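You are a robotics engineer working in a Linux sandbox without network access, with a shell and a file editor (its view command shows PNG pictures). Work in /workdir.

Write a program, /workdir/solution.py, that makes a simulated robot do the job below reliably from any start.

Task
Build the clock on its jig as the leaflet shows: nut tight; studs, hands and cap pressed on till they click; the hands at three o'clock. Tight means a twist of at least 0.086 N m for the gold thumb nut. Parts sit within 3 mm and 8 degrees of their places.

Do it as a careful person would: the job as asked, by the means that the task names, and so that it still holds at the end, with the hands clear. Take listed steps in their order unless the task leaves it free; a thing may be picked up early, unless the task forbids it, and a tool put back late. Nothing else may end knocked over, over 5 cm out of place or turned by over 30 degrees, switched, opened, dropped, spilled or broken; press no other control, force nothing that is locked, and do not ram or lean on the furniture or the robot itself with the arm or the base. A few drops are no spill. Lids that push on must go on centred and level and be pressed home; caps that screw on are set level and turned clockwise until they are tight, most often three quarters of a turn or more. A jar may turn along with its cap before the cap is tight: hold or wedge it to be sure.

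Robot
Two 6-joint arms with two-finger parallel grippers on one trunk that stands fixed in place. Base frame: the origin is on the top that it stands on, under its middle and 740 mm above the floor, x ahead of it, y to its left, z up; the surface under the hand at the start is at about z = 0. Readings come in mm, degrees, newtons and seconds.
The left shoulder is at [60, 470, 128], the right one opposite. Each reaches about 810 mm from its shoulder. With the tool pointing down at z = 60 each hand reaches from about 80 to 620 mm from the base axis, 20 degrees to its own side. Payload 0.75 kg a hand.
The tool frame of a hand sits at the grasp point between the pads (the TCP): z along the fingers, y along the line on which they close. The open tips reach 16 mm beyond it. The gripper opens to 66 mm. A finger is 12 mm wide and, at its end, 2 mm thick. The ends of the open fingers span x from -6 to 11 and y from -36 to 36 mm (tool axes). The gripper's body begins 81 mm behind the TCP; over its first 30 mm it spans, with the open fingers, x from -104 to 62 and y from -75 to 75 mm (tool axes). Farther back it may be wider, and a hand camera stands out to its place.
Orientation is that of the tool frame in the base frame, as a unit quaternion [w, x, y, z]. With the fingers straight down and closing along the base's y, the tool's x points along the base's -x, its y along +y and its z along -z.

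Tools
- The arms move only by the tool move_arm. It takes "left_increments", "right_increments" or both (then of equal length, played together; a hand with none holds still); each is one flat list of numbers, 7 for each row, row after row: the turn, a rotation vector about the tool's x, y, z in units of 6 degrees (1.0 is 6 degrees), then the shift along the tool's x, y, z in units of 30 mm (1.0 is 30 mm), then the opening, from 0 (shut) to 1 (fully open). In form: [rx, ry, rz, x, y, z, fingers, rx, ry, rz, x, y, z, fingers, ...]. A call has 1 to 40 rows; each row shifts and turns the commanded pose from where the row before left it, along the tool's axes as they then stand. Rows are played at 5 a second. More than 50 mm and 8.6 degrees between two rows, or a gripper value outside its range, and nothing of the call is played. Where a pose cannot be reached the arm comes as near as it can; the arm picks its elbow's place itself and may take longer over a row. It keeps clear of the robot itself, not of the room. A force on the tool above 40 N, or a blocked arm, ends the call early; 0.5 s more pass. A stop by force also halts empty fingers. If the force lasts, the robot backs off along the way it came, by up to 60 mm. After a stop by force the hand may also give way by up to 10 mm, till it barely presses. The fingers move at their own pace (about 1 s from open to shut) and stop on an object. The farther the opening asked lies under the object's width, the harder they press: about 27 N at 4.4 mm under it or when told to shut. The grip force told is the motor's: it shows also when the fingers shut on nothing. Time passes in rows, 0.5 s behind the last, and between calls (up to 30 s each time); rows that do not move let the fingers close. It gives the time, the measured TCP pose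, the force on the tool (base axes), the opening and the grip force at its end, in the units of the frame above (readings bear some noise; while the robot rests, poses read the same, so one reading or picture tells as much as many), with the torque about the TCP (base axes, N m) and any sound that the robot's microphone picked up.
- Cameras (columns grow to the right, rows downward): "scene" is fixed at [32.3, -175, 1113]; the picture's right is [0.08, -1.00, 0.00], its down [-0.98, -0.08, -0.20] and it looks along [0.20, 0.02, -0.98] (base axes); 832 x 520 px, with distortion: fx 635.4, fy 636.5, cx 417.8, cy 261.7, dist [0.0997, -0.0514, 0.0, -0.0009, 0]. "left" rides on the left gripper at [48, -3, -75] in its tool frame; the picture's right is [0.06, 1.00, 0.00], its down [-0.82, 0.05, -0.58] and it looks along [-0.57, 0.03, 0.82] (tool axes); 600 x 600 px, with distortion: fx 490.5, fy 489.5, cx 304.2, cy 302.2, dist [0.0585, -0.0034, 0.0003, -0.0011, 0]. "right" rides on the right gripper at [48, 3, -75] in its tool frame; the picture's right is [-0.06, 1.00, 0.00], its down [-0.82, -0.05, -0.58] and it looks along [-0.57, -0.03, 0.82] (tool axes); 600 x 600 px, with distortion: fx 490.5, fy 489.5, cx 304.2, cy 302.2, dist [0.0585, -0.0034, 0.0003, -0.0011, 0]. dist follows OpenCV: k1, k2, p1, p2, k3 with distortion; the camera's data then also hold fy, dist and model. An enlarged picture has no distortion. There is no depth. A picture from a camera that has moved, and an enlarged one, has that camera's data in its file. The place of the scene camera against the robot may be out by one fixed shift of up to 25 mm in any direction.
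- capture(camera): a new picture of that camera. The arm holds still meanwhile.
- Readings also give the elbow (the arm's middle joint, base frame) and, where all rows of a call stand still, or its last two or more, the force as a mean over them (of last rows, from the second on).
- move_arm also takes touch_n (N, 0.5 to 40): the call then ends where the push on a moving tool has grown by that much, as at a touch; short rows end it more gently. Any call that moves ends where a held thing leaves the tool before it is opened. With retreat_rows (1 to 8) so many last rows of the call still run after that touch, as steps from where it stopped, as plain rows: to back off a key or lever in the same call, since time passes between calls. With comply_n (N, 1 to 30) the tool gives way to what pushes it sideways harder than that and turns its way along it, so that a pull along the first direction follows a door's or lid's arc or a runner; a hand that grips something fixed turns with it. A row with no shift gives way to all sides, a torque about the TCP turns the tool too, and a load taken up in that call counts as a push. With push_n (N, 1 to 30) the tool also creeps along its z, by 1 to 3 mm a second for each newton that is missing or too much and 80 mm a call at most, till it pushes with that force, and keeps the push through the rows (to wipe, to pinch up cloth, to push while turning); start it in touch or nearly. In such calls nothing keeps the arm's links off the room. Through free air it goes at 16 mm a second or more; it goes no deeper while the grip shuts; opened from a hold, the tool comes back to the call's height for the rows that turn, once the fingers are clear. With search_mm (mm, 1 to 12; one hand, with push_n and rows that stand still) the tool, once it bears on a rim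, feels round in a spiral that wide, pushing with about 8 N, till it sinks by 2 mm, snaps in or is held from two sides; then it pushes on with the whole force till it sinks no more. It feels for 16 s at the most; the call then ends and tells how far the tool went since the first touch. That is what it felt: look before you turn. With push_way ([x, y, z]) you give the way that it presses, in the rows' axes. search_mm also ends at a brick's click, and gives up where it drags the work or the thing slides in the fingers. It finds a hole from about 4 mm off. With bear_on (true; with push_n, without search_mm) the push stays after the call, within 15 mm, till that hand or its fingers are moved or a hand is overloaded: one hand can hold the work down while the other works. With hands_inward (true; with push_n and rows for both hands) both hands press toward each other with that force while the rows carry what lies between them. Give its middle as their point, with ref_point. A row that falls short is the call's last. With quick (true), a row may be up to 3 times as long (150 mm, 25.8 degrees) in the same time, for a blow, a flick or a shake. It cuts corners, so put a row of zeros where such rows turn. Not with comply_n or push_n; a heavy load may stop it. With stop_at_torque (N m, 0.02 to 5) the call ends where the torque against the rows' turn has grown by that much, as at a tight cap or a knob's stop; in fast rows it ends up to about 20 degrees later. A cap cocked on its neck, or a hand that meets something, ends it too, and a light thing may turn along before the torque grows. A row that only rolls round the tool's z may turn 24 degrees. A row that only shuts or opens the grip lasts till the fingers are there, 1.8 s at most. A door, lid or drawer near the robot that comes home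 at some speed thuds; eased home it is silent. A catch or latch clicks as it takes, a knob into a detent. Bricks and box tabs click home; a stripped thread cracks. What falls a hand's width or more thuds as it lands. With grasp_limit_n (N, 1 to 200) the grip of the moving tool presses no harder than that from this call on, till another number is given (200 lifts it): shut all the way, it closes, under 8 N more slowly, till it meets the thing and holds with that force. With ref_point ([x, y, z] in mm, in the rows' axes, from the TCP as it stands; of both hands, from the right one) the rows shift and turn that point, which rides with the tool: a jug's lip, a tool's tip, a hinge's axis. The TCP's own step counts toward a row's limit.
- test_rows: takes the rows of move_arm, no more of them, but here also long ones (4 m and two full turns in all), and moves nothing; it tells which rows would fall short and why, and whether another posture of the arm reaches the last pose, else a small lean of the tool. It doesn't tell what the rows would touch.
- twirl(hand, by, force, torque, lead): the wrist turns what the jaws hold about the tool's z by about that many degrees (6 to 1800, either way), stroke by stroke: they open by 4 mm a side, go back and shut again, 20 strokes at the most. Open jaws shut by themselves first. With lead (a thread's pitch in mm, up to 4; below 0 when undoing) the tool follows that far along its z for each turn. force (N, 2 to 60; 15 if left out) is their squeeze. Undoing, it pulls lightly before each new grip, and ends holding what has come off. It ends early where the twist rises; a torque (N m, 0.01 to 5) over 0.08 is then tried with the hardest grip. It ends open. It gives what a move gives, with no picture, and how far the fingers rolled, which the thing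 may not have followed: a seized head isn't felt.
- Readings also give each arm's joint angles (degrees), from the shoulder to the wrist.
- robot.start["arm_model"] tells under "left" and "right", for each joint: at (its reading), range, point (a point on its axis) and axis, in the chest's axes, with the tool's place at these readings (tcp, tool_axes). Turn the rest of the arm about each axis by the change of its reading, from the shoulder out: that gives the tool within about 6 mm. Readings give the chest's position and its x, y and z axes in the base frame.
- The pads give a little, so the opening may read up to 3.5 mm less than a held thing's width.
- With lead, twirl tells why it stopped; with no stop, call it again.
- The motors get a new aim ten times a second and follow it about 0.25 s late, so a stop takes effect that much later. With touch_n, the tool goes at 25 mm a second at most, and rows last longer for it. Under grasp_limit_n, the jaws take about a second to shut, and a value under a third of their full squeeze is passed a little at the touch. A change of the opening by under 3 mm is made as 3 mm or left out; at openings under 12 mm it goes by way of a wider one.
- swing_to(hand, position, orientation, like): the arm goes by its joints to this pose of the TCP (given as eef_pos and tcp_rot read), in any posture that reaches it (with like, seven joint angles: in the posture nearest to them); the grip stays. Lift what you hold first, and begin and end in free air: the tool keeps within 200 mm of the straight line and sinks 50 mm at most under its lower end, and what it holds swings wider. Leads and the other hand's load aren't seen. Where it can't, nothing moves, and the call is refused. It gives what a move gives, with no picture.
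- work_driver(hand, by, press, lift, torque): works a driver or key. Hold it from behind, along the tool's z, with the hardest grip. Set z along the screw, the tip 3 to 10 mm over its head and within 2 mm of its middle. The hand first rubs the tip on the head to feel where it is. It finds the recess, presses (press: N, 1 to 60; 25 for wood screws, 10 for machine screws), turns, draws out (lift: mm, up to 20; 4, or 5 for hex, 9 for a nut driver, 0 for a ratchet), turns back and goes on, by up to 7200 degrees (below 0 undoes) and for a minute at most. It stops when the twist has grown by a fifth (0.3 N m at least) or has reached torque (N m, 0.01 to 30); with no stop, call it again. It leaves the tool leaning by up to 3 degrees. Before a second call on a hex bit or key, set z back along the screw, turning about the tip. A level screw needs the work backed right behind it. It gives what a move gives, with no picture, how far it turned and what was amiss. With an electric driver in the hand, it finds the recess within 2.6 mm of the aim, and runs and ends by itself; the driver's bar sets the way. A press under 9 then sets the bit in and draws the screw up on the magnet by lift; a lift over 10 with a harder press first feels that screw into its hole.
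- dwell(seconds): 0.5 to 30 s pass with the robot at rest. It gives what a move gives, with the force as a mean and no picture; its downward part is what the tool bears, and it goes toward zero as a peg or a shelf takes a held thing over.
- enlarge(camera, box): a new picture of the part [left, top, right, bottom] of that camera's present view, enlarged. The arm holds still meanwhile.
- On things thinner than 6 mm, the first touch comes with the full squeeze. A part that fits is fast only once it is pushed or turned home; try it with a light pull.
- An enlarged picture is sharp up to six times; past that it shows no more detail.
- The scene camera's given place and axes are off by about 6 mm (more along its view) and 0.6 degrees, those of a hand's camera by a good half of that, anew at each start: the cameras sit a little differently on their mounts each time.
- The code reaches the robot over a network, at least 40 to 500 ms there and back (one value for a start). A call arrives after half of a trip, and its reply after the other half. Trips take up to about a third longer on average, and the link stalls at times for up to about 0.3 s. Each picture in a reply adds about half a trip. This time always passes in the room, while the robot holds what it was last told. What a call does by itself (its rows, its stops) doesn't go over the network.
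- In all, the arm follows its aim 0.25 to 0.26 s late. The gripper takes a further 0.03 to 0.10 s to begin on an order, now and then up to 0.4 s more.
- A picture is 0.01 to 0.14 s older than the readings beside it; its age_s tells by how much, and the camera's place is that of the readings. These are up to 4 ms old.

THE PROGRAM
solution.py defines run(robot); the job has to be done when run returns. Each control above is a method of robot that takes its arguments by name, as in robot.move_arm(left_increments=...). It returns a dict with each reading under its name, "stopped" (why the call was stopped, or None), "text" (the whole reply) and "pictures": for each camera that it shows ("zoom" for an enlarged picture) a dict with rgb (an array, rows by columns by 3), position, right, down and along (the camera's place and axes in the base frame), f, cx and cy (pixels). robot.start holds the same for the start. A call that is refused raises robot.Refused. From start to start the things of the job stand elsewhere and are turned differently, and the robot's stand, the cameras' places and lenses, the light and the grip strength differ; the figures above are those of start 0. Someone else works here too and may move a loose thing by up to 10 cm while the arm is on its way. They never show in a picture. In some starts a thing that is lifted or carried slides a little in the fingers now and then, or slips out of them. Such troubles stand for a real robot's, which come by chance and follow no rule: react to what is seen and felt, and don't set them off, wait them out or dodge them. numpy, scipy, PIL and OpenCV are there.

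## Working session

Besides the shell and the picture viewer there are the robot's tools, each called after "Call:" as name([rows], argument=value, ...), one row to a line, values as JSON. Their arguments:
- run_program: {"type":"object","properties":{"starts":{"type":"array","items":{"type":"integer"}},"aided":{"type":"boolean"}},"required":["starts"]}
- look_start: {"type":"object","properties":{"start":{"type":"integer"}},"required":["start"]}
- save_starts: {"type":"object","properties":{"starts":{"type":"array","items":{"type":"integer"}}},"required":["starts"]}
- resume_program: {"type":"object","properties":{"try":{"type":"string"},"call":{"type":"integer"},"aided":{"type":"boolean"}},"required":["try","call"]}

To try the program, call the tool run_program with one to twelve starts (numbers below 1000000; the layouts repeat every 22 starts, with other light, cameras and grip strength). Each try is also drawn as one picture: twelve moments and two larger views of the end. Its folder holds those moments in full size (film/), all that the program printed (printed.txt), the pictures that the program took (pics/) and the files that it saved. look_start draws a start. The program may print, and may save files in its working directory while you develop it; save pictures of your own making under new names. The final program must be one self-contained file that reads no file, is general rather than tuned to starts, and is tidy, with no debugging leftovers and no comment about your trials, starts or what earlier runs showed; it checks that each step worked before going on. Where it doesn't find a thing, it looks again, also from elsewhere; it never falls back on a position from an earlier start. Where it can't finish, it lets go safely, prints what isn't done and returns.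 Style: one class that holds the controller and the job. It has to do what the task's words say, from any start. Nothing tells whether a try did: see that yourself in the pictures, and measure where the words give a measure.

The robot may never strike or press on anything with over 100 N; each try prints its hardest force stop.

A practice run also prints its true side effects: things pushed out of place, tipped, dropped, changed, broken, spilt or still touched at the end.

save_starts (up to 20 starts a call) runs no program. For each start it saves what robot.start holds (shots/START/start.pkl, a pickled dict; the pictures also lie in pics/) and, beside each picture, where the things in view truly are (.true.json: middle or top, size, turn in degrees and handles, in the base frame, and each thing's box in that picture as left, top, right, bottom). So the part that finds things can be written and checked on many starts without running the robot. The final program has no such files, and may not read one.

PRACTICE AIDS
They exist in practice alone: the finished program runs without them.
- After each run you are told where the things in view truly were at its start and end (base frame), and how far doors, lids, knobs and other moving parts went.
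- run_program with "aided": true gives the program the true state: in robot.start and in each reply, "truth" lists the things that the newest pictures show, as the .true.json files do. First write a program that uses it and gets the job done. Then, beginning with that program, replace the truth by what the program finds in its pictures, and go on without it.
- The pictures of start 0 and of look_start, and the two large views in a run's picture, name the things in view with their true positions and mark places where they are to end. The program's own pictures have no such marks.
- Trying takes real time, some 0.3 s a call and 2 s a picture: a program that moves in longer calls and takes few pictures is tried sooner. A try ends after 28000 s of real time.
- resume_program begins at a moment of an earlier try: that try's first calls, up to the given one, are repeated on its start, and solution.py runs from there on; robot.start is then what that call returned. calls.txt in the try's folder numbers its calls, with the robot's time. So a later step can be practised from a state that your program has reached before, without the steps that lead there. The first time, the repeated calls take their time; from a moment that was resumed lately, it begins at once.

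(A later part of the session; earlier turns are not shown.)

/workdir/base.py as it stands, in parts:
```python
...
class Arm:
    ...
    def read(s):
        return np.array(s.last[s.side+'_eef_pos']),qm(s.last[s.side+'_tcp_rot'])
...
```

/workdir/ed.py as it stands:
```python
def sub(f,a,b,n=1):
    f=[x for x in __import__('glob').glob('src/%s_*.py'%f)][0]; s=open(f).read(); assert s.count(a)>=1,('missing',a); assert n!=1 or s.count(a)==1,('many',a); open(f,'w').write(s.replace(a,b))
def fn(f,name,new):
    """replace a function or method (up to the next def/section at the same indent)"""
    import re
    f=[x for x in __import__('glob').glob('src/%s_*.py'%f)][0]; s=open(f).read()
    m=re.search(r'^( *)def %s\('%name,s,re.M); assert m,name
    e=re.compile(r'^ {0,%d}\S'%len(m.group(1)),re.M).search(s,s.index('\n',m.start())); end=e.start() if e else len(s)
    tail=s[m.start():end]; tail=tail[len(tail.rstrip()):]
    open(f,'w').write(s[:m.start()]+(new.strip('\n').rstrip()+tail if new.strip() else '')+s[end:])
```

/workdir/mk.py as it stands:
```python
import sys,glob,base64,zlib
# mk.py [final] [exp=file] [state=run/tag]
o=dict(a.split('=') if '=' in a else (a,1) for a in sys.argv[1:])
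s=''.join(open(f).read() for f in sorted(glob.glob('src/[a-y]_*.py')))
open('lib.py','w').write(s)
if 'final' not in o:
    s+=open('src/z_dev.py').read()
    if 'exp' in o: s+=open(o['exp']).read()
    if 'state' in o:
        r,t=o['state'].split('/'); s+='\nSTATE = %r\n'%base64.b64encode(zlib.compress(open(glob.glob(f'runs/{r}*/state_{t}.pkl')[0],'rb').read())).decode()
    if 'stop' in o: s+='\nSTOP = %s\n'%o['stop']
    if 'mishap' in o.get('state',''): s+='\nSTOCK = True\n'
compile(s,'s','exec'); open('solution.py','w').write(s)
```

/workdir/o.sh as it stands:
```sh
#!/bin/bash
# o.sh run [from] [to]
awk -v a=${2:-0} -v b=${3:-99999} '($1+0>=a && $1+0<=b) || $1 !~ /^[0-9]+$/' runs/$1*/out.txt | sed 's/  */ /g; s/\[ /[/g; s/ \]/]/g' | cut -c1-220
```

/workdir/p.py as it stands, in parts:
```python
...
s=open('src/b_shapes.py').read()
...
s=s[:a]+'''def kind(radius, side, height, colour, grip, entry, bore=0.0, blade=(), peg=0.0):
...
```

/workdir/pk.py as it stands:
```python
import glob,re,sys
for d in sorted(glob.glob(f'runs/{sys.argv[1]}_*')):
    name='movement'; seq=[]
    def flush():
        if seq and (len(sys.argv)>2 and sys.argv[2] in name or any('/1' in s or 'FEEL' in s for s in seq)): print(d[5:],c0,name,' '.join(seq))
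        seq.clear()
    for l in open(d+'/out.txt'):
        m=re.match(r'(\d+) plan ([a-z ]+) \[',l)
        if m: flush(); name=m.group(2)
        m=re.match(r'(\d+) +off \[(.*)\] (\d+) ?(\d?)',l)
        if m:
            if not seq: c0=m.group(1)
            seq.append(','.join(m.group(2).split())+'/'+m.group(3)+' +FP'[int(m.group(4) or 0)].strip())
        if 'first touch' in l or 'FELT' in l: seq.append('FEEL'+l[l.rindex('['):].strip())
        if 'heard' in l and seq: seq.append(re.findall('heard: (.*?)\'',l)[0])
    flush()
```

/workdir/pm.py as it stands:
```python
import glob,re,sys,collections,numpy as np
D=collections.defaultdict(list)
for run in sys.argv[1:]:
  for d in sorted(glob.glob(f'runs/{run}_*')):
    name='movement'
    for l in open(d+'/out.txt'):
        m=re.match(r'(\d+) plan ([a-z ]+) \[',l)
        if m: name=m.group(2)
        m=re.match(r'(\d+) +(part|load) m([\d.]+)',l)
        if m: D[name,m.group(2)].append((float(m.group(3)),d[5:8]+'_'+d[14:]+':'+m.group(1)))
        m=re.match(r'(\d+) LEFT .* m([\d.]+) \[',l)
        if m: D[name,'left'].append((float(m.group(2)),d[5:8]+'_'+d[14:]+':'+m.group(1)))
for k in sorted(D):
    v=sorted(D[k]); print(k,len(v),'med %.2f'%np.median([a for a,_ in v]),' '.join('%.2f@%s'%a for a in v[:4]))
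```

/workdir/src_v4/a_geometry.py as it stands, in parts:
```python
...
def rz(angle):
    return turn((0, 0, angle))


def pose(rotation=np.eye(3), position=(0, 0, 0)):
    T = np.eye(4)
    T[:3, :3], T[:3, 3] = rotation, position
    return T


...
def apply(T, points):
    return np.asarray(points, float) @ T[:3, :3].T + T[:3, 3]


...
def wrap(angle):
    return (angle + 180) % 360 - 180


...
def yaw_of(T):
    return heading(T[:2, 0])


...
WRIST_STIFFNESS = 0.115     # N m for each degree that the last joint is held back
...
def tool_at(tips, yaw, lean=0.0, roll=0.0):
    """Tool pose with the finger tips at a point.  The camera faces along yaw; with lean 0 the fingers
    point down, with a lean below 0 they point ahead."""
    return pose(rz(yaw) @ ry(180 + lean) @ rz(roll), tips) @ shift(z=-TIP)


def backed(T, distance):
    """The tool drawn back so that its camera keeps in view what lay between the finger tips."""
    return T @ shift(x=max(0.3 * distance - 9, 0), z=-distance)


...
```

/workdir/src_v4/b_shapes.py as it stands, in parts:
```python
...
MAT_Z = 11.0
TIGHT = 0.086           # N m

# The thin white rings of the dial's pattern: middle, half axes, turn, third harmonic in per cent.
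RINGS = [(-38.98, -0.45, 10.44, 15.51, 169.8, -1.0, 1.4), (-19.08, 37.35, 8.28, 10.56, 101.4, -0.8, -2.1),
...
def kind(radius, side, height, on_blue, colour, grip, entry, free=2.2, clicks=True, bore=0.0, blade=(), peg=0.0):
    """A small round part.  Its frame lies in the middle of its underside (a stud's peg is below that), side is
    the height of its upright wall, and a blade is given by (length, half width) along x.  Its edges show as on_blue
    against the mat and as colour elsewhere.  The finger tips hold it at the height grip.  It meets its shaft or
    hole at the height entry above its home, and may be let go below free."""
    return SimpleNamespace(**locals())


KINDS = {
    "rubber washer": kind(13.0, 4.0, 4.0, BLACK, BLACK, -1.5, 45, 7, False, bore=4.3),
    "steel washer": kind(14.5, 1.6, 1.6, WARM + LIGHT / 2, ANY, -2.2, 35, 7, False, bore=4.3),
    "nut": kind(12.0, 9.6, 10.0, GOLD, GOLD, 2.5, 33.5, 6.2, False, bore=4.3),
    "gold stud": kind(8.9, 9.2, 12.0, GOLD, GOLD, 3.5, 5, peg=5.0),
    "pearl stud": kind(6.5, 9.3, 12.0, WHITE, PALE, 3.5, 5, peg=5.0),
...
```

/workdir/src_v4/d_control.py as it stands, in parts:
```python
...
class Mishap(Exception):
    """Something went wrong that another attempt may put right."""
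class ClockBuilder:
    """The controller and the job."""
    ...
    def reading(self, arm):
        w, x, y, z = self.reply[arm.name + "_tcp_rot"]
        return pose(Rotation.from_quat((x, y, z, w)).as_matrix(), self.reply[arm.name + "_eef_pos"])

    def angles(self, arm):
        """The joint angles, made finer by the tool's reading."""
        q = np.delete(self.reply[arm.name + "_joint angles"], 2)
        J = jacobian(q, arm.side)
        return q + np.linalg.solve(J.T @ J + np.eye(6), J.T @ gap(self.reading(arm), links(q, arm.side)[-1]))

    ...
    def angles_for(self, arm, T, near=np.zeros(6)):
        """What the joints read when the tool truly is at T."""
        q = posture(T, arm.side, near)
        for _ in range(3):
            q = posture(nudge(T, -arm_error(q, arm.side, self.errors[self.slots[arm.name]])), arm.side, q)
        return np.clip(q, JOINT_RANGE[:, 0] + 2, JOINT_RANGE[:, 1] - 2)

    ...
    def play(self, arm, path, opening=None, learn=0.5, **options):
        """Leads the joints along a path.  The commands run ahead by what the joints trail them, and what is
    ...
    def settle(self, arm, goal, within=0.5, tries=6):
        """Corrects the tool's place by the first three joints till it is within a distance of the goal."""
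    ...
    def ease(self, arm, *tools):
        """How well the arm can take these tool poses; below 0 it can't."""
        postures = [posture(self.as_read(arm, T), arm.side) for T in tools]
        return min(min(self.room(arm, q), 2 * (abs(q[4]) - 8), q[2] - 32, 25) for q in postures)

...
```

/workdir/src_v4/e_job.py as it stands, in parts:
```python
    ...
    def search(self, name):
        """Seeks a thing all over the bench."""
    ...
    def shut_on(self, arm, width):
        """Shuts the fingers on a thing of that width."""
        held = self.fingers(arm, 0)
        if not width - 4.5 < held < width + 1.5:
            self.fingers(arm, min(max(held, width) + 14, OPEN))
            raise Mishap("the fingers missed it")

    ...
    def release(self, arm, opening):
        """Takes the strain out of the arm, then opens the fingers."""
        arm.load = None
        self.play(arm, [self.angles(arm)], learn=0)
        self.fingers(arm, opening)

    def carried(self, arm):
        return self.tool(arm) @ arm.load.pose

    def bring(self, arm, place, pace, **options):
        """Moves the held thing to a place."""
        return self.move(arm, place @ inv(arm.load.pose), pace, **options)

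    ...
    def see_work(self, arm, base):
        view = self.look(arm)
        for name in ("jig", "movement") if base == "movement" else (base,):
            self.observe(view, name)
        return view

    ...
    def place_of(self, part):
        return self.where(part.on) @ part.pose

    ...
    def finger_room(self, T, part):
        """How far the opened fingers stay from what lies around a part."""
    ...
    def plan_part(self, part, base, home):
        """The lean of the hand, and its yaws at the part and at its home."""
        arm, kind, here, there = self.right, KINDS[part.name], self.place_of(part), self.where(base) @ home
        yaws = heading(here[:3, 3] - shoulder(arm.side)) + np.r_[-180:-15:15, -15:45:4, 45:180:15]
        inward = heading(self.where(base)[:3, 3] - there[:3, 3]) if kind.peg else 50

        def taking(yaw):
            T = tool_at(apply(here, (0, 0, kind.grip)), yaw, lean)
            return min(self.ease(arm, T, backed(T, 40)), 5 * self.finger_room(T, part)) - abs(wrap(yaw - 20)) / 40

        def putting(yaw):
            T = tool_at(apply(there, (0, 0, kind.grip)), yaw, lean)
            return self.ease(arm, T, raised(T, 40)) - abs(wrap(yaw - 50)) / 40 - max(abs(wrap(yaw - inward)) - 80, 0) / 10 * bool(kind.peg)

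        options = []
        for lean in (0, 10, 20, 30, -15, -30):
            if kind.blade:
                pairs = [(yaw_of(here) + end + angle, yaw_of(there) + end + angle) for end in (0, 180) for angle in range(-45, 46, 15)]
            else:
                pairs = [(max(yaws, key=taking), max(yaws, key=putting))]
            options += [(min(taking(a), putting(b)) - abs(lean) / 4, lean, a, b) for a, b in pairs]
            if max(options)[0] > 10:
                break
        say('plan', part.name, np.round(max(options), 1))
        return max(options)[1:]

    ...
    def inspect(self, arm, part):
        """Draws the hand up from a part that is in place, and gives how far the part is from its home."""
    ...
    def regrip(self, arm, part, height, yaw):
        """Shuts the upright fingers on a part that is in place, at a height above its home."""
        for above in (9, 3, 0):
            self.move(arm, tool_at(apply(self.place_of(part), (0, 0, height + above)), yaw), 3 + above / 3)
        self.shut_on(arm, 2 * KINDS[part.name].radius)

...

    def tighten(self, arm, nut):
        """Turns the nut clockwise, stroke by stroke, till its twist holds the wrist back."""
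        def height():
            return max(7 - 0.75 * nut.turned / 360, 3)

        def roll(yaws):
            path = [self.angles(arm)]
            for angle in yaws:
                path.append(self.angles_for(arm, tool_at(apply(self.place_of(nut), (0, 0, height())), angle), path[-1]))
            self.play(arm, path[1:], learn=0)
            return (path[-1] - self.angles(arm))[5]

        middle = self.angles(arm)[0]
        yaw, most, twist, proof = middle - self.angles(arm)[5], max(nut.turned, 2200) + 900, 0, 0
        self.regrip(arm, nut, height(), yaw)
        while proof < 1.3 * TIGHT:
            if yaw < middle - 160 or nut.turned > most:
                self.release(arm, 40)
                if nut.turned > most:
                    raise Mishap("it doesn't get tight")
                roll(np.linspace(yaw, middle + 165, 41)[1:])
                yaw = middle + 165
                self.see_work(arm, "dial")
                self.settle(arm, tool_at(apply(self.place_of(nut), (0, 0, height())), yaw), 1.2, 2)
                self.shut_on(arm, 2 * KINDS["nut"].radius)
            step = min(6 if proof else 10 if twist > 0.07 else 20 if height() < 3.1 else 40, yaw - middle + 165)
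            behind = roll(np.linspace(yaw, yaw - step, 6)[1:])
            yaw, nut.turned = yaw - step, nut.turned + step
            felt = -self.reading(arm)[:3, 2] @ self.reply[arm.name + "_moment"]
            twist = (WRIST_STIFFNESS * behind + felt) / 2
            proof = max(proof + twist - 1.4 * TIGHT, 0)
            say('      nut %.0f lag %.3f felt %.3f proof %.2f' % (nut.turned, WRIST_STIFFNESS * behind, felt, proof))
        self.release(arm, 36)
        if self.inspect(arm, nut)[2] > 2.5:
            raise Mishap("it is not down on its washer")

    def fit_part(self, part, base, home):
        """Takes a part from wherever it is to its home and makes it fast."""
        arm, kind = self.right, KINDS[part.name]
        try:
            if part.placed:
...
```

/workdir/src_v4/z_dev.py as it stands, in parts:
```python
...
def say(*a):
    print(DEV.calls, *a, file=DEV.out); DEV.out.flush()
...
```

```bash
cd /workdir && cat > sl.py <<'EOF'
import glob,re,sys
for run in sys.argv[1:]:
  for d in sorted(glob.glob(f'runs/{run}_*')):
    name='movement'; o=[]
    for l in open(d+'/out.txt'):
        m=re.match(r'(\d+) plan ([a-z ]+) \[',l)
        if m: name=m.group(2)
        if 'SLID' in l: o.append(l.split()[0]+' '+name+' '+re.sub(' +',' ',l.split()[2]+l[l.index(']')+1:l.rindex(']')+1]))
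        m=re.match(r'(\d+) +dial in hand \[(.*)\]',l)
        if m and max(abs(float(x)) for x in m.group(2).split())>6: o.append(m.group(1)+' dial '+re.sub(' +',' ',m.group(2)))
        if '!!' in l and 'snap' not in l: o.append(re.sub(' +',' ',l.strip())[:120])
    if o: print(d[5:],' | '.join(o[:5]))
EOF
python3 sl.py 038 040; python3 pk.py 040 | cut -c1-260 | grep -E "/2|cap|hand"; python3 pm.py 040 | grep -E "cap|gold stud', 'left|movement|minute hand', 'load"
```

```text
038_start44 61 movement m0.46 m0.73 [ 5.7 -0. 5.9 -0.7 1. -1. ] | 683 minute hand m0.51 m0.80 [ 0.2 -0. -0.1 0. -1. -10.3]
038_start46 653 minute hand m0.61 m0.89 [-0.1 0.1 -0.4 0. -0.7 -6.2]
038_start48 637 minute hand m0.00 m0.74 [-3.3 -0.1 -0.6 -3.8 -2.5 19.6]
038_start52 599 hour hand m0.00 m0.95 [ 5.1 -0. 0.2 -0.8 -2.2 25.2]
038_start55 297 !! move_arm stopped in row 5 (right hand): the held thing left the tool; the commanded pose is now the measured one 
038_start57 739 cap m0.68 m1.00 [ 1.1 -0.1 -3.4 0. 1.3 -0. ] | 741 cap m0.55 m0.81 [-0.2 -0. 1.6 -0. -0.8 0. ] | 791 cap m0.52 m0.73 [-1. 0. 1.9 -0. -1.1 -0. ] | 840 !! move_arm stopped in row 10 (right hand): the held thing left the tool; the commanded pose is now the measured one
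038_start64 129 !! move_arm None ["left hand out of reach, approached as far as the arm can: row 10 (row 10: the arm can't take that
040_start69 207 nut m0.62 m0.79 [-0.6 0.1 1. -0. -0.2 0. ]
040_start71 611 hour hand m0.33 m0.92 [ 1.9 -0. -0.5 -0.5 -3.4 27.7]
040_start78 606 hour hand m0.00 m0.92 [ 3.8 0. 0.2 -0.3 -2.3 22.5]
040_start81 584 pearl stud m0.53 m1.00 [-0.2 0. 2.3 -0. -2. -0. ]
040_start84 112 dial -7.63 -1.41 -2.53 -0.21 -0.17 -0.36
040_start86 572 pearl stud m0.83 m1.00 [ 0.7 0.1 -1.4 -0. 0.6 -0. ] | 651 minute hand m0.68 m0.91 [ 0.8 0. -0.7 -0. -0.5 -9.1]
040_start87 617 hour hand m0.00 m0.98 [ 2.5 0. 0.3 -0.3 -1.1 22.9]
040_start68 459 pearl stud -0.2,-0.3,6./0 -0.2,-0.3,5.9/0+ 0.2,-0.4,6.5/1 0.1,-0.3,6.3/1+ -1.,-0.9,3.6/1F -0.6,0.,2.9/1 -0.3,0.1,2.7/1+ -1.,-0.3,3.1/1F -0.2,0.,3.2/2 snap 0.2,0.,1.9/2
040_start69 691 hour hand -0.2,-0.6,20./0 -0.5,-0.2,18.2/0 1.,-0.7,16.6/0 1.,-0.7,16.5/0 1.1,-0.6,16.5/0+ -0.6,0.2,15.7/1 -0.1,-0.6,12.3/1 -0.6,-0.5,10.2/1 0.1,-0.7,8.1/1 -0.7,-0.2,5.8/1 -0.2,-0.,3.4/1 -0.3,0.1,1.4/1 snap
040_start69 742 minute hand 1.3,0.1,13.5/0 1.5,0.4,13.3/0+ 0.3,-0.4,12.4/1 0.2,-0.3,10.7/1 0.6,0.,8.3/1 0.8,0.2,8.1/1 0.8,0.2,8.1/1+ -0.5,-0.7,5.2/1F -0.6,-0.5,1.4/1 snap
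040_start71 618 hour hand 0.2,-0.1,19.7/0 0.7,0.2,15.1/0 0.7,0.3,14./0 0.7,0.1,10.3/0+ 0.8,0.2,8.3/0 0.8,0.2,8.1/0 0.8,0.5,7.9/0+ 0.4,0.3,8./1 0.4,0.2,7.9/1 0.4,0.2,7.8/1+ -1.1,-1.1,3.1/1F -0.1,-0.2,1.2/1 snap
040_start71 662 minute hand 0.7,0.3,13./0 0.5,-0.2,9.6/0 0.7,0.2,8.4/0 0.8,0.2,8.4/0+ 0.3,-0.2,8.3/1 0.6,-0.1,8.3/1 0.7,-0.,8.3/1+ -1.3,-1.4,2.9/1F -0.1,-0.6,1.2/1 snap
040_start71 730 cap 0.7,0.4,5./0 1.2,0.7,4.7/0 1.4,0.9,4.6/0+ 0.7,0.4,4.9/1 0.9,1.,4.6/1 1.3,1.6,4.7/1+ -0.7,-1.8,1.6/1F snap
040_start72 665 minute hand 0.,-0.7,10.3/0 0.4,-0.8,8./0 0.7,-0.5,8./0 0.7,-0.4,7.9/0+ -0.2,-0.6,6./1 -0.4,-0.3,3.1/1 -0.4,-0.4,1.2/1 snap
040_start77 610 hour hand -0.4,-0.7,19.5/0 -1.1,-0.5,16.6/0 -0.4,-0.3,14.3/0 -0.3,-0.2,11.2/0 -0.1,-0.9,9./0 -0.,-0.8,8.1/0 0.,-0.6,8./0+ 0.2,-0.3,8.5/1 0.7,0.3,7.9/1 0.8,0.2,5./1+ 1.,0.6,3.3/1 0.8,0.3,1.8/1 snap
040_start79 693 cap -0.7,0.6,4.2/0 -0.2,0.8,3.9/0 0.5,1.4,3.5/0+ 0.4,0.1,2.9/1 1.,0.4,0.9/1 snap
040_start81 624 hour hand -0.9,-0.3,18.9/0 -0.5,-0.3,15.2/0 -0.4,-0.2,12.2/0 -0.5,-0.3,9.8/0 -0.5,-0.6,8.2/0 0.1,0.4,7.9/0 0.6,0.4,7.7/0+ -0.2,-0.1,8./1 0.2,-0.1,7.4/1 0.3,-0.1,3.5/1+ 0.4,-0.2,1.4/1 snap
040_start81 668 minute hand -0.,0.2,12.5/0 0.7,0.8,9.9/0 0.6,1.1,8.6/0 0.6,1.1,8.6/0 0.6,1.1,8.6/0+ -0.5,0.1,8.7/1 -0.2,0.3,8.7/1+ -0.3,-0.2,8.7/1F -0.3,-0.1,8.6/2 -0.1,0.,8.6/2+ -0.2,-0.1,8.6/2F 0.7,0.5,4.1/3 0.3,0.4,1.2/3 snap
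040_start87 624 hour hand 0.6,-0.6,19.7/0 0.8,-0.7,16.3/0 0.4,-0.2,13.1/0 1.4,-0.7,9./0 1.4,-0.6,8./0 1.4,-0.6,8./0+ 0.,-0.7,4.8/1 -0.,-0.3,1.7/1 snap
('cap', 'left') 12 med 0.84 0.58@040_71:745 0.65@040_86:707 0.71@040_78:696 0.79@040_69:797
('cap', 'load') 38 med 1.00 0.66@040_68:700 0.70@040_69:778 0.73@040_72:700 0.75@040_87:713
('cap', 'part') 24 med 0.67 0.59@040_87:706 0.60@040_78:670 0.62@040_85:698 0.62@040_86:676
('gold stud', 'left') 48 med 0.70 0.58@040_72:363 0.58@040_81:352 0.60@040_86:359 0.61@040_68:353
('minute hand', 'load') 42 med 0.77 0.65@040_69:745 0.66@040_71:667 0.68@040_69:731 0.68@040_69:733
('movement', 'load') 36 med 0.82 0.67@040_72:55 0.69@040_68:53 0.69@040_78:51 0.73@040_72:53
```

```bash
cd /workdir && for a in "040_start71 607 611" "040_start78 602 606" "040_start87 613 617" "038_start52 595 599" "038_start48 633 637"; do ./o.sh $a | cut -c1-130 | grep -v "see "; echo; done; cat > e.py <<'EOF'
from ed import *
sub('b','''TIGHT = 0.086           # N m
''','''TIGHT = 0.086           # N m
THREAD = 6 * 360 + 25   # the nut runs down its thread in six turns, and then draws up
''')
fn('e','tighten','''
    def tighten(self, arm, nut):
        """Turns the nut clockwise, stroke by stroke, till its twist holds the wrist back."""
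        def height():
            return max(7 - 0.75 * nut.turned / 360, 3)

        def roll(yaws):
            path = [self.angles(arm)]
            for angle in yaws:
                path.append(self.angles_for(arm, tool_at(apply(self.place_of(nut), (0, 0, height())), angle), path[-1]))
            self.play(arm, path[1:], learn=0)
            return (path[-1] - self.angles(arm))[5]

        def is_tight():
            """The joints' friction shows in the twist, so it has to be well above what is asked."""
            if nut.turned < THREAD:
                return twists[-1] > 3 * TIGHT
            return max(twists[-2:]) > 2.3 * TIGHT or min(twists[-5:]) > 1.7 * TIGHT

        middle = self.angles(arm)[0]
        yaw, most, twists = middle - self.angles(arm)[5], max(nut.turned, THREAD) + 900, [0]
        self.regrip(arm, nut, height(), yaw)
        while not is_tight():
            if yaw < middle - 160 or nut.turned > most:
                self.release(arm, 40)
                if nut.turned > most:
                    raise Mishap("it doesn't get tight")
                roll(np.linspace(yaw, middle + 165, 41)[1:])
                yaw = middle + 165
                self.see_work(arm, "dial")
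                self.settle(arm, tool_at(apply(self.place_of(nut), (0, 0, height())), yaw), 1.2, 2)
                self.shut_on(arm, 2 * KINDS["nut"].radius)
            step = min(40 if nut.turned < THREAD - 70 else 10, 6 if twists[-1] > 1.4 * TIGHT else 40, yaw - middle + 165)
            behind = roll(np.linspace(yaw, yaw - step, 6)[1:])
            yaw, nut.turned = yaw - step, nut.turned + step
            felt = -self.reading(arm)[:3, 2] @ self.reply[arm.name + "_moment"]
            twists.append((WRIST_STIFFNESS * behind + felt) / 2)
            say('      nut %.0f lag %.3f felt %.3f' % (nut.turned, WRIST_STIFFNESS * behind, felt))
        self.release(arm, 36)
        if self.inspect(arm, nut)[2] > 2.5:
            raise Mishap("it is not down on its washer")
''')
EOF
python3 e.py
```

```text
607 821s take/fit_part r n4 tips [448.7 -357.3 17.4] err [0.7 0.1 -0.8] 0.3 F [1 1 4] w 29.1
608 822s take/fit_part r n2 tips [447.7 -357.3 13.4] err [-0.2 -0.1 0.1] 0.2 F [1 1 4] w 29.1
609 fingers 0 -> 13.3 32.9
609 grip [-0.79 -0.3 17.07]
610 824s take/fit_part r n4 tips [447.4 -357.8 32.1] err [0.2 -0.1 -1.9] 0.4 F [1 0 -7] w 13.3
611 load m0.33 [1.6 -0. 0.2 -0. 0.3 0.] m0.92 [1.9 -0. -0.5 -0.5 -3.4 27.7] 32 SLID

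602 875s take/fit_part r n3 tips [398.1 -360.9 18.2] err [1. 0.2 -0.] 0.3 F [1 0 5] w 29.1
603 876s take/fit_part r n2 tips [396.8 -361.2 13.2] err [-0.3 -0. -0.1] 0.1 F [1 1 5] w 29.1
604 fingers 0 -> 12.8 29.1
604 grip [0.07 -0.04 16.94]
605 878s take/fit_part r n4 tips [397.6 -361. 32.4] err [0.5 0. -1.5] 0.3 F [1 0 -7] w 12.8
606 load m0.00 [0. 0. 0. 0. 0. 0.] m0.92 [3.8 0. 0.2 -0.3 -2.3 22.5] 32 SLID

613 812s take/fit_part r n4 tips [409.9 -321.7 18.3] err [0.6 -0.5 0.1] 0.3 F [2 0 4] w 29.0
614 813s take/fit_part r n2 tips [409.6 -320.5 13.3] err [0.3 0.5 -0.] 0.1 F [1 0 4] w 29.0
615 fingers 0 -> 13.0 32.7
615 grip [0.05 -0.31 16.73]
616 816s take/fit_part r n4 tips [411.3 -321.4 32.6] err [2.1 -0.4 -1.] 0.2 F [1 0 -7] w 13.0
617 load m0.00 [0. 0. 0. 0. 0. 0.] m0.98 [2.5 0. 0.3 -0.3 -1.1 22.9] 32 SLID

595 847s take/fit_part r n3 tips [415.9 -321.2 18.3] err [-0.4 -0.3 -0.] 0.1 F [2 0 4] w 29.0
596 848s take/fit_part r n2 tips [416. -321. 13.6] err [-0.3 -0.2 0.2] 0.1 F [1 0 4] w 29.0
597 fingers 0 -> 12.9 32.5
597 grip [-1.98 -0.16 16.59]
598 850s take/fit_part r n4 tips [414. -322.6 33.4] err [-0.6 -0.3 -0.1] 0.6 F [1 2 -7] w 12.9
599 load m0.00 [0. 0. 0. 0. 0. 0.] m0.95 [5.1 -0. 0.2 -0.8 -2.2 25.2] 48 SLID
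599 TRUE pearl stud [-80.9 81.9 22.3] tilt 0 2 yaw -123

633 887s take/fit_part r n4 tips [420.8 -523. 18.3] err [0.2 -0.6 0.1] 0.4 F [2 1 4] w 28.6
634 888s take/fit_part r n2 tips [419.9 -523.6 13.5] err [-0.1 -0.8 0.2] 0.2 F [2 0 4] w 28.6
635 fingers 0 -> 13.0 32.6
635 grip [-0.92 -0.33 16.69]
636 891s take/fit_part r n4 tips [418.3 -523.7 34.5] err [-0.6 -0.6 0.6] 0.2 F [0 0 -7] w 13.0
637 load m0.00 [0. 0. -0. 0. 0. 0.] m0.74 [-3.3 -0.1 -0.6 -3.8 -2.5 19.6] 32 SLID
637 TRUE gold stud [-73.7 268.2 21.4] tilt 0 2 yaw 51
```

```bash
cd /workdir && python3 - <<'EOF'
import glob,re
R=[]
for d in sorted(glob.glob('runs/0[34][08]_*')):
    t=open(d+'/out.txt').read()
    for n,home in (('hour',-90),('minute',0)):
        for m in re.finditer(r'plan %s hand \[([^\]]*)\]'%n,t):
            p=[float(x) for x in m.group(1).split()]; s=t[m.end():m.end()+3500]
            if 'MISHAP' in s[:600]: continue
            l=re.search(r'load m\S+ \[[^\]]*\] m\S+ \[([^\]]*)\]',s); w=re.search(r'fingers 0 -> (\S+)',s)
            if not l: continue
            g=[float(x) for x in l.group(1).split()]
            R.append((n,round((p[3]-home+180)%360-180),p[1],float(w.group(1)),g[0],g[5]))
for n in ('hour','minute'): print(n,' | '.join('%d l%d w%.1f x%.1f r%.0f'%r[1:] for r in sorted(R) if r[0]==n))
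EOF
```

```text
hour 134 l0 w13.0 x2.5 r23 | 134 l0 w13.9 x-0.5 r3 | 134 l0 w13.9 x0.2 r-0 | 135 l0 w12.8 x3.8 r22 | 135 l0 w12.9 x5.1 r25 | 135 l0 w13.3 x1.9 r28 | 135 l0 w13.6 x0.2 r-0 | 135 l0 w13.7 x-0.1 r0 | 135 l0 w13.7 x0.1 r-0 | 135 l0 w13.8 x0.0 r0 | 135 l0 w13.8 x-0.0 r0 | 135 l0 w13.8 x0.1 r-0 | 135 l0 w13.8 x0.1 r-0 | 135 l0 w13.8 x0.2 r-1 | 135 l0 w13.8 x0.2 r-1 | 135 l0 w13.8 x0.2 r0 | 135 l0 w13.8 x0.3 r-0 | 135 l0 w13.9 x-0.4 r1 | 135 l0 w13.9 x0.0 r-1 | 135 l0 w13.9 x0.1 r-0 | 135 l0 w13.9 x0.3 r-1 | 135 l0 w13.9 x0.3 r-0 | 135 l0 w13.9 x0.3 r0 | 135 l0 w13.9 x0.4 r-0 | 135 l0 w13.9 x0.4 r0 | 135 l0 w14.0 x0.1 r-0 | 135 l0 w14.0 x0.4 r0 | 136 l0 w13.6 x0.0 r-4 | 136 l0 w13.7 x0.4 r-0 | 136 l0 w13.8 x0.5 r-1 | 136 l0 w13.9 x0.3 r-0 | 150 l0 w13.2 x0.0 r-0 | 150 l0 w13.2 x1.7 r6 | 150 l0 w13.3 x-0.1 r-0
minute -45 l0 w13.8 x-0.3 r0 | -45 l0 w14.1 x0.3 r0 | -45 l10 w13.0 x-3.3 r20 | -30 l0 w12.9 x-0.8 r-0 | -30 l0 w13.2 x0.0 r-0 | -30 l0 w13.2 x0.4 r0 | -30 l0 w13.3 x-0.5 r-1 | -30 l0 w13.5 x-0.1 r-0 | -30 l0 w13.5 x0.3 r-1 | -16 l0 w13.2 x-0.1 r0 | -16 l0 w13.3 x-0.5 r-0 | -15 l0 w13.0 x-0.1 r-6 | -15 l0 w13.0 x0.8 r-9 | -15 l0 w13.1 x-0.2 r-1 | -15 l0 w13.1 x0.0 r-2 | -15 l0 w13.1 x0.2 r-1 | -15 l0 w13.2 x-0.6 r-1 | -15 l0 w13.2 x0.2 r-2 | -15 l0 w13.3 x-0.1 r-0 | -15 l0 w13.3 x0.0 r-0 | -15 l0 w13.3 x0.0 r-0 | -15 l0 w13.4 x-0.3 r-0 | -15 l0 w13.4 x-0.0 r1 | -15 l0 w13.4 x0.1 r0 | -15 l0 w13.4 x0.3 r-0 | -15 l10 w13.3 x0.3 r0 | -15 l10 w13.4 x-0.1 r0 | -14 l0 w13.1 x0.3 r-5 | -14 l0 w13.2 x-0.2 r-0 | -14 l0 w13.3 x0.3 r-0 | -14 l0 w13.4 x-0.2 r-0 | 0 l0 w13.9 x-0.2 r0 | 0 l20 w13.8 x-0.2 r0 | 0 l20 w13.9 x0.4 r-0
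```

```bash
cd /workdir && python3 - <<'EOF'
import glob,re,collections,numpy as np
R=collections.defaultdict(list)
for d in sorted(glob.glob('runs/0[34][08]_*')):
    t=open(d+'/out.txt').read()
    for m in re.finditer(r'plan ([a-z ]+) \[([^\]]*)\]',t):
        p=[float(x) for x in m.group(2).split()]; s=t[m.end():m.end()+3500]
        if 'MISHAP' in s[:600] or 'MISHAP '+m.group(1) in t: continue
        l=re.search(r'load m\S+ \[[^\]]*\] m\S+ \[([^\]]*)\]',s); w=re.search(r'fingers 0 -> (\S+)',s); y=re.search(r'mat True.* y(\S+)',s)
        if not l or not y: continue
        R[m.group(1)].append(((p[2]-float(y.group(1)))%90,float(w.group(1)),float(l.group(1).split()[0])))
for n,v in R.items():
    if 'hand' in n: continue
    v=np.array(v); print(n,' '.join('%d:%.1f(%.1f)'%(a+2,v[k,1].mean(),abs(v[k,2]).max()) for a in range(0,90,4) if (k:=(v[:,0]>=a)&(v[:,0]<a+4)).any()))
EOF
for s in 68 69 79; do grep -A400 "LEFT nut" runs/040_start$s/out.txt | grep "fingers 0 ->" | head -7 | awk '{printf "%s ",$5}'; echo; done;  grep -A400 "LEFT nut" runs/038_start55/out.txt | grep "fingers 0 ->" | head -8 | awk '{printf "%s/%s ",$5,$6}'
```

```text
rubber washer 6:24.7(0.1) 10:24.3(0.4) 14:24.0(0.4) 18:23.6(0.4) 22:23.2(0.8) 26:23.2(0.8) 30:23.9(0.5) 34:24.3(0.4)
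steel washer 2:27.8(0.2) 6:27.8(0.6) 10:27.5(0.4) 14:27.0(1.1) 18:26.2(1.2) 22:25.9(0.6) 26:25.8(0.8) 30:26.9(0.3) 34:27.2(0.9)
nut 6:22.6(0.2) 10:22.5(0.3) 14:22.3(0.4) 18:22.4(0.5) 22:22.6(0.4) 26:22.8(0.1) 34:22.8(0.4)
gold stud 6:16.3(0.7) 10:16.4(0.7) 14:16.3(0.4) 18:16.2(0.9) 22:16.2(0.6) 26:16.4(0.6) 30:16.3(0.1) 34:16.1(0.3) 38:16.1(0.3) 42:16.3(0.4) 46:16.3(0.4) 50:16.3(0.0) 54:16.2(0.3) 58:16.3(0.3) 66:16.3(0.0) 70:16.2(0.1) 78:16.4(0.0) 82:16.4(0.2) 86:16.2(0.2) 90:16.2(0.4)
pearl stud 2:11.1(0.8) 6:11.5(0.6) 10:11.6(0.8) 14:11.3(0.9) 18:11.1(0.8) 22:11.2(0.6) 26:11.5(0.7) 30:11.5(0.4) 34:11.1(0.6) 38:11.1(0.5) 42:11.5(0.3) 46:11.5(0.4) 50:11.4(0.6) 54:11.1(0.3) 58:11.2(0.5) 66:11.5(0.4) 70:11.0(0.2) 78:11.4(0.4) 82:11.5(0.3) 86:11.6(0.4) 90:11.1(1.0)
cap 2:11.2(0.4) 10:11.1(0.4) 14:11.1(0.4) 18:10.7(0.5) 22:11.0(0.8) 30:11.1(0.6) 34:11.2(0.6) 38:11.2(0.5) 46:11.4(1.0) 50:11.2(0.0) 58:11.1(0.7) 62:11.0(0.3) 66:10.9(0.2) 86:11.1(0.5)
22.6 22.6 22.6 22.6 22.6 22.6 22.6 
22.2 22.4 22.4 22.4 22.4 22.4 22.4 
22.8 22.8 22.6 22.6 22.6 22.3 22.3 
22.4/24.1 22.4/24.3 22.4/23.6 22.4/24.2 22.4/24.0 22.7/23.7 22.7/23.7 22.7/24.4 
```

```bash
cd /workdir && cat > e.py <<'EOF'
from ed import *
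sub('e','''            T = tool_at(apply(here, (0, 0, kind.grip)), yaw, lean)
            return min(self.ease(arm, T, backed(T, 40)), 5 * self.finger_room(T, part)) - abs(wrap(yaw - 20)) / 40
''','''            """Washers and hubs have eight flats, and are held best by two of these."""
            T = tool_at(apply(here, (0, 0, kind.grip)), yaw, lean)
            off_flats = abs((yaw - yaw_of(here)) % 45 - 22.5) * bool(kind.bore)
            return min(self.ease(arm, T, backed(T, 40)), 5 * self.finger_room(T, part)) - abs(wrap(yaw - 20)) / 40 - off_flats / 3
''')
sub('e','''                pairs = [(yaw_of(here) + end + angle, yaw_of(there) + end + angle) for end in (0, 180) for angle in range(-45, 46, 15)]''',
'''                pairs = [(yaw_of(here) + angle, yaw_of(there) + angle) for end in (0, 180) for angle in end + np.linspace(-45, 45, 9)]''')
EOF
python3 e.py; cat > x22.py <<'EOF'

_td = ClockBuilder.thread_dial
def thread_dial(self, arm, side):
    _td(self, arm, side)
    a = (5, -5, 8, -8, 3.5, -3.5)[int(abs(self.robot.start['right_eef_pos'][0]) * 10) % 6]
    print('turned by', a)
    self.bring(arm, self.carried(arm) @ pose(rz(a)), 3)
ClockBuilder.thread_dial = thread_dial
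EOF
python3 mk.py exp=x22.py stop=4
```

```text
(no output)
```

Call:
run_program(starts=[0,1,3,8], aided=true)

```text
start 0: the program ran to its end; ended at 210 s after 133 calls; force stops 0; side effects: none; picture: runs/041_start0/film.png
truly, at the start (base frame, mm): clock movement middle [436.0, 119.0, 30.0], turned -3.0 degrees; poured dial middle [261.0, -19.0, 43.0], turned -41.0 degrees; rubber washer middle [340.0, -316.0, 22.0], turned 98.0 degrees; steel washer middle [347.0, -369.0, 21.0], turned 98.0 degrees; gold thumb nut middle [354.0, -421.0, 16.0], turned 98.0 degrees; gold stud middle [261.0, -472.0, 14.0], turned 98.0 degrees; gold stud middle [300.0, -418.0, 14.0], turned 98.0 degrees; gold stud middle [203.0, -383.0, 14.0], turned 98.0 degrees; gold stud middle [209.0, -430.0, 14.0], turned 98.0 degrees; pearl stud middle [196.0, -335.0, 14.0], turned 98.0 degrees; pearl stud middle [248.0, -376.0, 14.0], turned 98.0 degrees; pearl stud middle [216.0, -478.0, 14.0], turned 98.0 degrees; pearl stud middle [288.0, -323.0, 14.0], turned 98.0 degrees; pearl stud middle [255.0, -424.0, 14.0], turned 98.0 degrees; pearl stud middle [307.0, -465.0, 14.0], turned 98.0 degrees; pearl stud middle [294.0, -370.0, 14.0], turned 98.0 degrees
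truly, at the end (base frame, mm): clock movement middle [310.0, -185.0, 56.0], turned -90.0 degrees; poured dial middle [297.0, -185.0, 49.0], turned -90.0 degrees; steel washer middle [347.0, -369.0, 21.0], turned 98.0 degrees; gold thumb nut middle [354.0, -421.0, 16.0], turned 98.0 degrees; gold stud middle [261.0, -472.0, 14.0], turned 98.0 degrees; gold stud middle [300.0, -418.0, 14.0], turned 98.0 degrees; gold stud middle [203.0, -383.0, 14.0], turned 98.0 degrees; gold stud middle [209.0, -430.0, 14.0], turned 98.0 degrees; pearl stud middle [196.0, -335.0, 14.0], turned 98.0 degrees; pearl stud middle [248.0, -376.0, 14.0], turned 98.0 degrees; pearl stud middle [216.0, -478.0, 14.0], turned 98.0 degrees; pearl stud middle [288.0, -323.0, 14.0], turned 98.0 degrees; pearl stud middle [255.0, -424.0, 14.0], turned 98.0 degrees; pearl stud middle [307.0, -465.0, 14.0], turned 98.0 degrees; pearl stud middle [294.0, -370.0, 14.0], turned 98.0 degrees; pearl stud middle [242.0, -329.0, 14.0], turned 98.0 degrees
turned by 8
KeyError('stop') ['attempt']

start 1: the program ran to its end; ended at 239 s after 133 calls; force stops 0; side effects: none; picture: runs/041_start1/film.png
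truly, at the start (base frame, mm): clock movement middle [426.0, 31.0, 30.0], turned -1.0 degrees; poured dial middle [265.0, 35.0, 43.0], turned -68.0 degrees; rubber washer middle [353.0, -338.0, 22.0], turned 93.0 degrees; steel washer middle [356.0, -392.0, 21.0], turned 93.0 degrees; gold thumb nut middle [358.0, -444.0, 16.0], turned 93.0 degrees; gold stud middle [261.0, -486.0, 14.0], turned 93.0 degrees; gold stud middle [305.0, -436.0, 14.0], turned 93.0 degrees; gold stud middle [211.0, -392.0, 14.0], turned 93.0 degrees; gold stud middle [213.0, -440.0, 14.0], turned 93.0 degrees; pearl stud middle [209.0, -344.0, 14.0], turned 93.0 degrees; pearl stud middle [257.0, -390.0, 14.0], turned 93.0 degrees; pearl stud middle [215.0, -488.0, 14.0], turned 93.0 degrees; pearl stud middle [300.0, -340.0, 14.0], turned 93.0 degrees; pearl stud middle [259.0, -438.0, 14.0], turned 93.0 degrees; pearl stud middle [307.0, -484.0, 14.0], turned 93.0 degrees; pearl stud middle [303.0, -388.0, 14.0], turned 93.0 degrees
truly, at the end (base frame, mm): clock movement middle [361.0, -185.0, 56.0], turned -90.0 degrees; poured dial middle [347.0, -185.0, 49.0], turned -89.0 degrees; steel washer middle [356.0, -392.0, 21.0], turned 93.0 degrees; gold thumb nut middle [358.0, -444.0, 16.0], turned 93.0 degrees; gold stud middle [261.0, -486.0, 14.0], turned 93.0 degrees; gold stud middle [305.0, -436.0, 14.0], turned 93.0 degrees; gold stud middle [211.0, -392.0, 14.0], turned 93.0 degrees; gold stud middle [213.0, -440.0, 14.0], turned 93.0 degrees; pearl stud middle [208.0, -345.0, 14.0], turned 93.0 degrees; pearl stud middle [257.0, -390.0, 14.0], turned 93.0 degrees; pearl stud middle [215.0, -488.0, 14.0], turned 93.0 degrees; pearl stud middle [300.0, -340.0, 14.0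], turned 93.0 degrees; pearl stud middle [259.0, -438.0, 14.0], turned 93.0 degrees; pearl stud middle [307.0, -484.0, 14.0], turned 93.0 degrees; pearl stud middle [302.0, -388.0, 14.0], turned 93.0 degrees; pearl stud middle [254.0, -342.0, 14.0], turned 93.0 degrees
turned by 5
KeyError('stop') ['attempt']

start 3: the program ran to its end; ended at 530 s after 300 calls; force stops 0; side effects: none; picture: runs/041_start3/film.png
truly, at the start (base frame, mm): clock movement middle [424.0, 90.0, 30.0], turned -31.0 degrees; poured dial middle [201.0, -24.0, 43.0], turned -85.0 degrees; rubber washer middle [334.0, -353.0, 22.0], turned 95.0 degrees; steel washer middle [339.0, -407.0, 21.0], turned 95.0 degrees; gold thumb nut middle [344.0, -459.0, 16.0], turned 95.0 degrees; gold stud middle [249.0, -505.0, 14.0], turned 95.0 degrees; gold stud middle [290.0, -453.0, 14.0], turned 95.0 degrees; gold stud middle [194.0, -414.0, 14.0], turned 95.0 degrees; gold stud middle [199.0, -462.0, 14.0], turned 95.0 degrees; pearl stud middle [190.0, -366.0, 14.0], turned 95.0 degrees; pearl stud middle [240.0, -410.0, 14.0], turned 95.0 degrees; pearl stud middle [203.0, -510.0, 14.0], turned 95.0 degrees; pearl stud middle [282.0, -358.0, 14.0], turned 95.0 degrees; pearl stud middle [245.0, -458.0, 14.0], turned 95.0 degrees; pearl stud middle [295.0, -501.0, 14.0], turned 95.0 degrees; pearl stud middle [286.0, -406.0, 14.0], turned 95.0 degrees
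truly, at the end (base frame, mm): clock movement middle [310.0, -185.0, 56.0], turned -90.0 degrees; poured dial middle [297.0, -185.0, 49.0], turned -90.0 degrees; steel washer middle [339.0, -407.0, 21.0], turned 95.0 degrees; gold thumb nut middle [344.0, -459.0, 16.0], turned 95.0 degrees; gold stud middle [249.0, -505.0, 14.0], turned 95.0 degrees; gold stud middle [290.0, -453.0, 14.0], turned 95.0 degrees; gold stud middle [194.0, -414.0, 14.0], turned 95.0 degrees; gold stud middle [199.0, -462.0, 14.0], turned 95.0 degrees; pearl stud middle [190.0, -366.0, 14.0], turned 95.0 degrees; pearl stud middle [240.0, -410.0, 14.0], turned 95.0 degrees; pearl stud middle [203.0, -510.0, 14.0], turned 95.0 degrees; pearl stud middle [282.0, -358.0, 14.0], turned 95.0 degrees; pearl stud middle [244.0, -458.0, 14.0], turned 95.0 degrees; pearl stud middle [295.0, -501.0, 14.0], turned 95.0 degrees; pearl stud middle [286.0, -406.0, 14.0], turned 95.0 degrees; pearl stud middle [236.0, -362.0, 14.0], turned 95.0 degrees
turned by 5
dial: its notch is not on the pin
dial: its notch is not on the pin
KeyError('stop') ['attempt']

start 8: the program ran to its end; ended at 268 s after 165 calls; force stops 0; side effects: none; picture: runs/041_start8/film.png
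truly, at the start (base frame, mm): clock movement middle [407.0, 14.0, 30.0], turned -19.0 degrees; poured dial middle [190.0, 42.0, 43.0], turned -72.0 degrees; rubber washer middle [351.0, -325.0, 22.0], turned 92.0 degrees; steel washer middle [353.0, -379.0, 21.0], turned 92.0 degrees; gold thumb nut middle [355.0, -431.0, 16.0], turned 92.0 degrees; gold stud middle [257.0, -473.0, 14.0], turned 92.0 degrees; gold stud middle [301.0, -423.0, 14.0], turned 92.0 degrees; gold stud middle [208.0, -379.0, 14.0], turned 92.0 degrees; gold stud middle [209.0, -426.0, 14.0], turned 92.0 degrees; pearl stud middle [206.0, -331.0, 14.0], turned 92.0 degrees; pearl stud middle [254.0, -377.0, 14.0], turned 92.0 degrees; pearl stud middle [211.0, -474.0, 14.0], turned 92.0 degrees; pearl stud middle [298.0, -327.0, 14.0], turned 92.0 degrees; pearl stud middle [255.0, -425.0, 14.0], turned 92.0 degrees; pearl stud middle [303.0, -471.0, 14.0], turned 92.0 degrees; pearl stud middle [300.0, -375.0, 14.0], turned 92.0 degrees
truly, at the end (base frame, mm): clock movement middle [312.0, -184.0, 56.0], turned -90.0 degrees; poured dial middle [298.0, -184.0, 49.0], turned -91.0 degrees; rubber washer middle [299.0, -185.0, 44.0], turned 118.0 degrees; steel washer middle [353.0, -379.0, 21.0], turned 92.0 degrees; gold thumb nut middle [355.0, -431.0, 16.0], turned 92.0 degrees; gold stud middle [257.0, -473.0, 14.0], turned 92.0 degrees; gold stud middle [301.0, -423.0, 14.0], turned 92.0 degrees; gold stud middle [208.0, -379.0, 14.0], turned 92.0 degrees; gold stud middle [209.0, -426.0, 14.0], turned 92.0 degrees; pearl stud middle [206.0, -331.0, 14.0], turned 92.0 degrees; pearl stud middle [254.0, -377.0, 14.0], turned 92.0 degrees; pearl stud middle [211.0, -474.0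, 14.0], turned 92.0 degrees; pearl stud middle [298.0, -327.0, 14.0], turned 92.0 degrees; pearl stud middle [255.0, -425.0, 14.0], turned 92.0 degrees; pearl stud middle [303.0, -471.0, 14.0], turned 92.0 degrees; pearl stud middle [300.0, -375.0, 14.0], turned 92.0 degrees
turned by -5
KeyError('stop') ['attempt']
```

```bash
cd /workdir && for s in 0 1 3 8; do echo == $s; ./o.sh 041_start$s | grep -E "DIAL|plan turn|!!" | cut -c1-70 | tr '\n' ';'; echo; done; n=$(grep "plan turn" runs/041_start3/out.txt | head -1 | cut -d' ' -f1); ./o.sh 041_start3 $n $((n+12)) | grep -v "see " | cut -c1-120;  n=$(grep "plan turn" runs/041_start8/out.txt | head -1 | cut -d' ' -f1); ./o.sh 041_start8 $((n+5)) $((n+10)) | grep -v "see " | cut -c1-120
```

```text
== 0
133 DIAL [-1.56 -0.39 -0.34 0.11 0.11 0.04];
== 1
133 DIAL [-1.09 -0.39 -0.19 0.21 -0. 0.58];
== 3
132 DIAL [0.15 0.71 2.03 -0.75 -3. 4.06];132 plan turn (3, 90, -40);145 DIAL [-0.62 0.6 1.8 1.5 -3.07 3.04];145 plan turn (3, 90, -40);158 DIAL [-0.66 0.4 1.66 1.33 -3.06 2.73];158 plan turn (3, 90, -40);171 DIAL [-0.5 0.69 1.63 1. -3.03 2.76];171 plan turn (3, 90, -40);184 DIAL [-1.16 0.45 1.39 1.79 -3.04 1.25];190 DIAL [-1.12 0.33 1.48 1.78 -3.06 1.23];190 plan turn (3, 90, -40);203 DIAL [-0.43 0.71 1.58 1.14 -3.02 1.21];203 plan turn (3, 90, -40);216 DIAL [-0.5 0.51 1.5 0.9 -3.03 1.17];216 plan turn (3, 90, -40);229 DIAL [-0.04 0.63 1.56 -0.83 -3.01 1.28];229 plan turn (3, 90, -40);242 DIAL [-0.53 0.47 1.43 1.49 -3. 0.88];248 DIAL [-0.54 0.5 1.46 1.48 -3. 0.87];248 plan turn (3, 90, -40);261 DIAL [-0.07 0.7 1.49 -0.32 -2.97 1.06];261 plan turn (3, 90, -40);274 DIAL [-0.43 0.38 1.39 -1.25 -2.98 0.86];274 plan turn (3, 90, -40);287 DIAL [-0.48 0.14 1.42 -1.31 -2.97 0.88];287 plan turn (3, 90, -40);300 DIAL [-1.12 -0.4 -0.67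 0.2 0.12 -0.1];
== 8
152 DIAL [-0.26 -0.01 3.25 -0.27 -3.08 -5.56];152 plan turn (3, 90, -40);165 DIAL [-0.21 1.26 -0.54 0.04 0.02 -0.84];
132 DIAL [0.15 0.71 2.03 -0.75 -3. 4.06]
132 plan turn (3, 90, -40)
133 232s travel/turn_dial r n14 tips [301.5 -245.7 83.1] err [0. 0.2 -0.1] 0.2 F [1 0 4] w 0.0
135 235s turn_dial/lay_dial r n5 tips [301.7 -246.2 67.8] err [-0.4 -0.1 -0.4] 0.2 F [0 0 5] w 0.0
137 239s turn_dial/lay_dial r n3 tips [302.3 -245.8 60.9] err [-0.3 0.4 -0.3] 0.3 F [0 0 4] w 0.0
139 242s turn_dial/lay_dial r n3 tips [303.8 -246.8 53.7] err [0.9 -0.6 -0.] 0.4 F [-2 0 4] w 0.0
140 245s turn_dial/lay_dial r n11 tips [300. -246.1 54.6] err [3.4 0.2 2.6] 0.8 F [9 1 0] w 0.0
141 246s release/turn_dial r n1 tips [299.9 -246.1 54.6] err [-0.1 -0. 0.] 0.0 F [-1 0 0] w 0.0
142 fingers 0 -> 0.0 19.8
143 248s turn_dial/lay_dial r n5 tips [299.1 -246.3 74.] err [-0.7 -0.1 -0.7] 0.2 F [0 0 -7] w 0.0
144 252s travel/park r n14 tips [418.4 -469.8 279.9] err [-1.6 0.2 -0.1] 0.2 F [-8 0 -7] w 0.0
 File "solution.py", line 1823, in run
 main(self); mark(self, 'end')
 ~~~~^^^^^^
 File "solution.py", line 1837, in main
 self.build()
 ~~~~~~~~~~^^
 File "solution.py", line 1725, in build
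 self.attempt(*step)
 ~~~~~~~~~~~~^^^^^^^
 File "solution.py", line 1794, in attempt
 if DEV.n > STOP: raise KeyError('stop')
 ^^^^^^^^^^^^^^^^^^^^^^
KeyError: 'stop'

157 255s turn_dial/lay_dial r n3 tips [300.6 -244.8 61.4] err [0. 0.9 -1.1] 0.4 F [0 2 4] w 0.0
159 258s turn_dial/lay_dial r n3 tips [300.7 -245.3 54.9] err [-0.3 0.5 -0.1] 0.3 F [0 -1 6] w 0.0
160 261s turn_dial/lay_dial r n13 tips [307.7 -244.3 54.2] err [-1.5 1.7 0.2] 0.5 F [-10 -4 4] w 0.0
161 262s release/turn_dial r n1 tips [307.8 -244.3 54.2] err [0.1 0. -0.] 0.1 F [-2 -2 2] w 0.0
162 fingers 0 -> 0.0 24.0
 File "solution.py", line 1823, in run
 main(self); mark(self, 'end')
 ~~~~^^^^^^
 File "solution.py", line 1837, in main
 self.build()
 ~~~~~~~~~~^^
 File "solution.py", line 1725, in build
 self.attempt(*step)
 ~~~~~~~~~~~~^^^^^^^
 File "solution.py", line 1794, in attempt
 if DEV.n > STOP: raise KeyError('stop')
 ^^^^^^^^^^^^^^^^^^^^^^
KeyError: 'stop'
```

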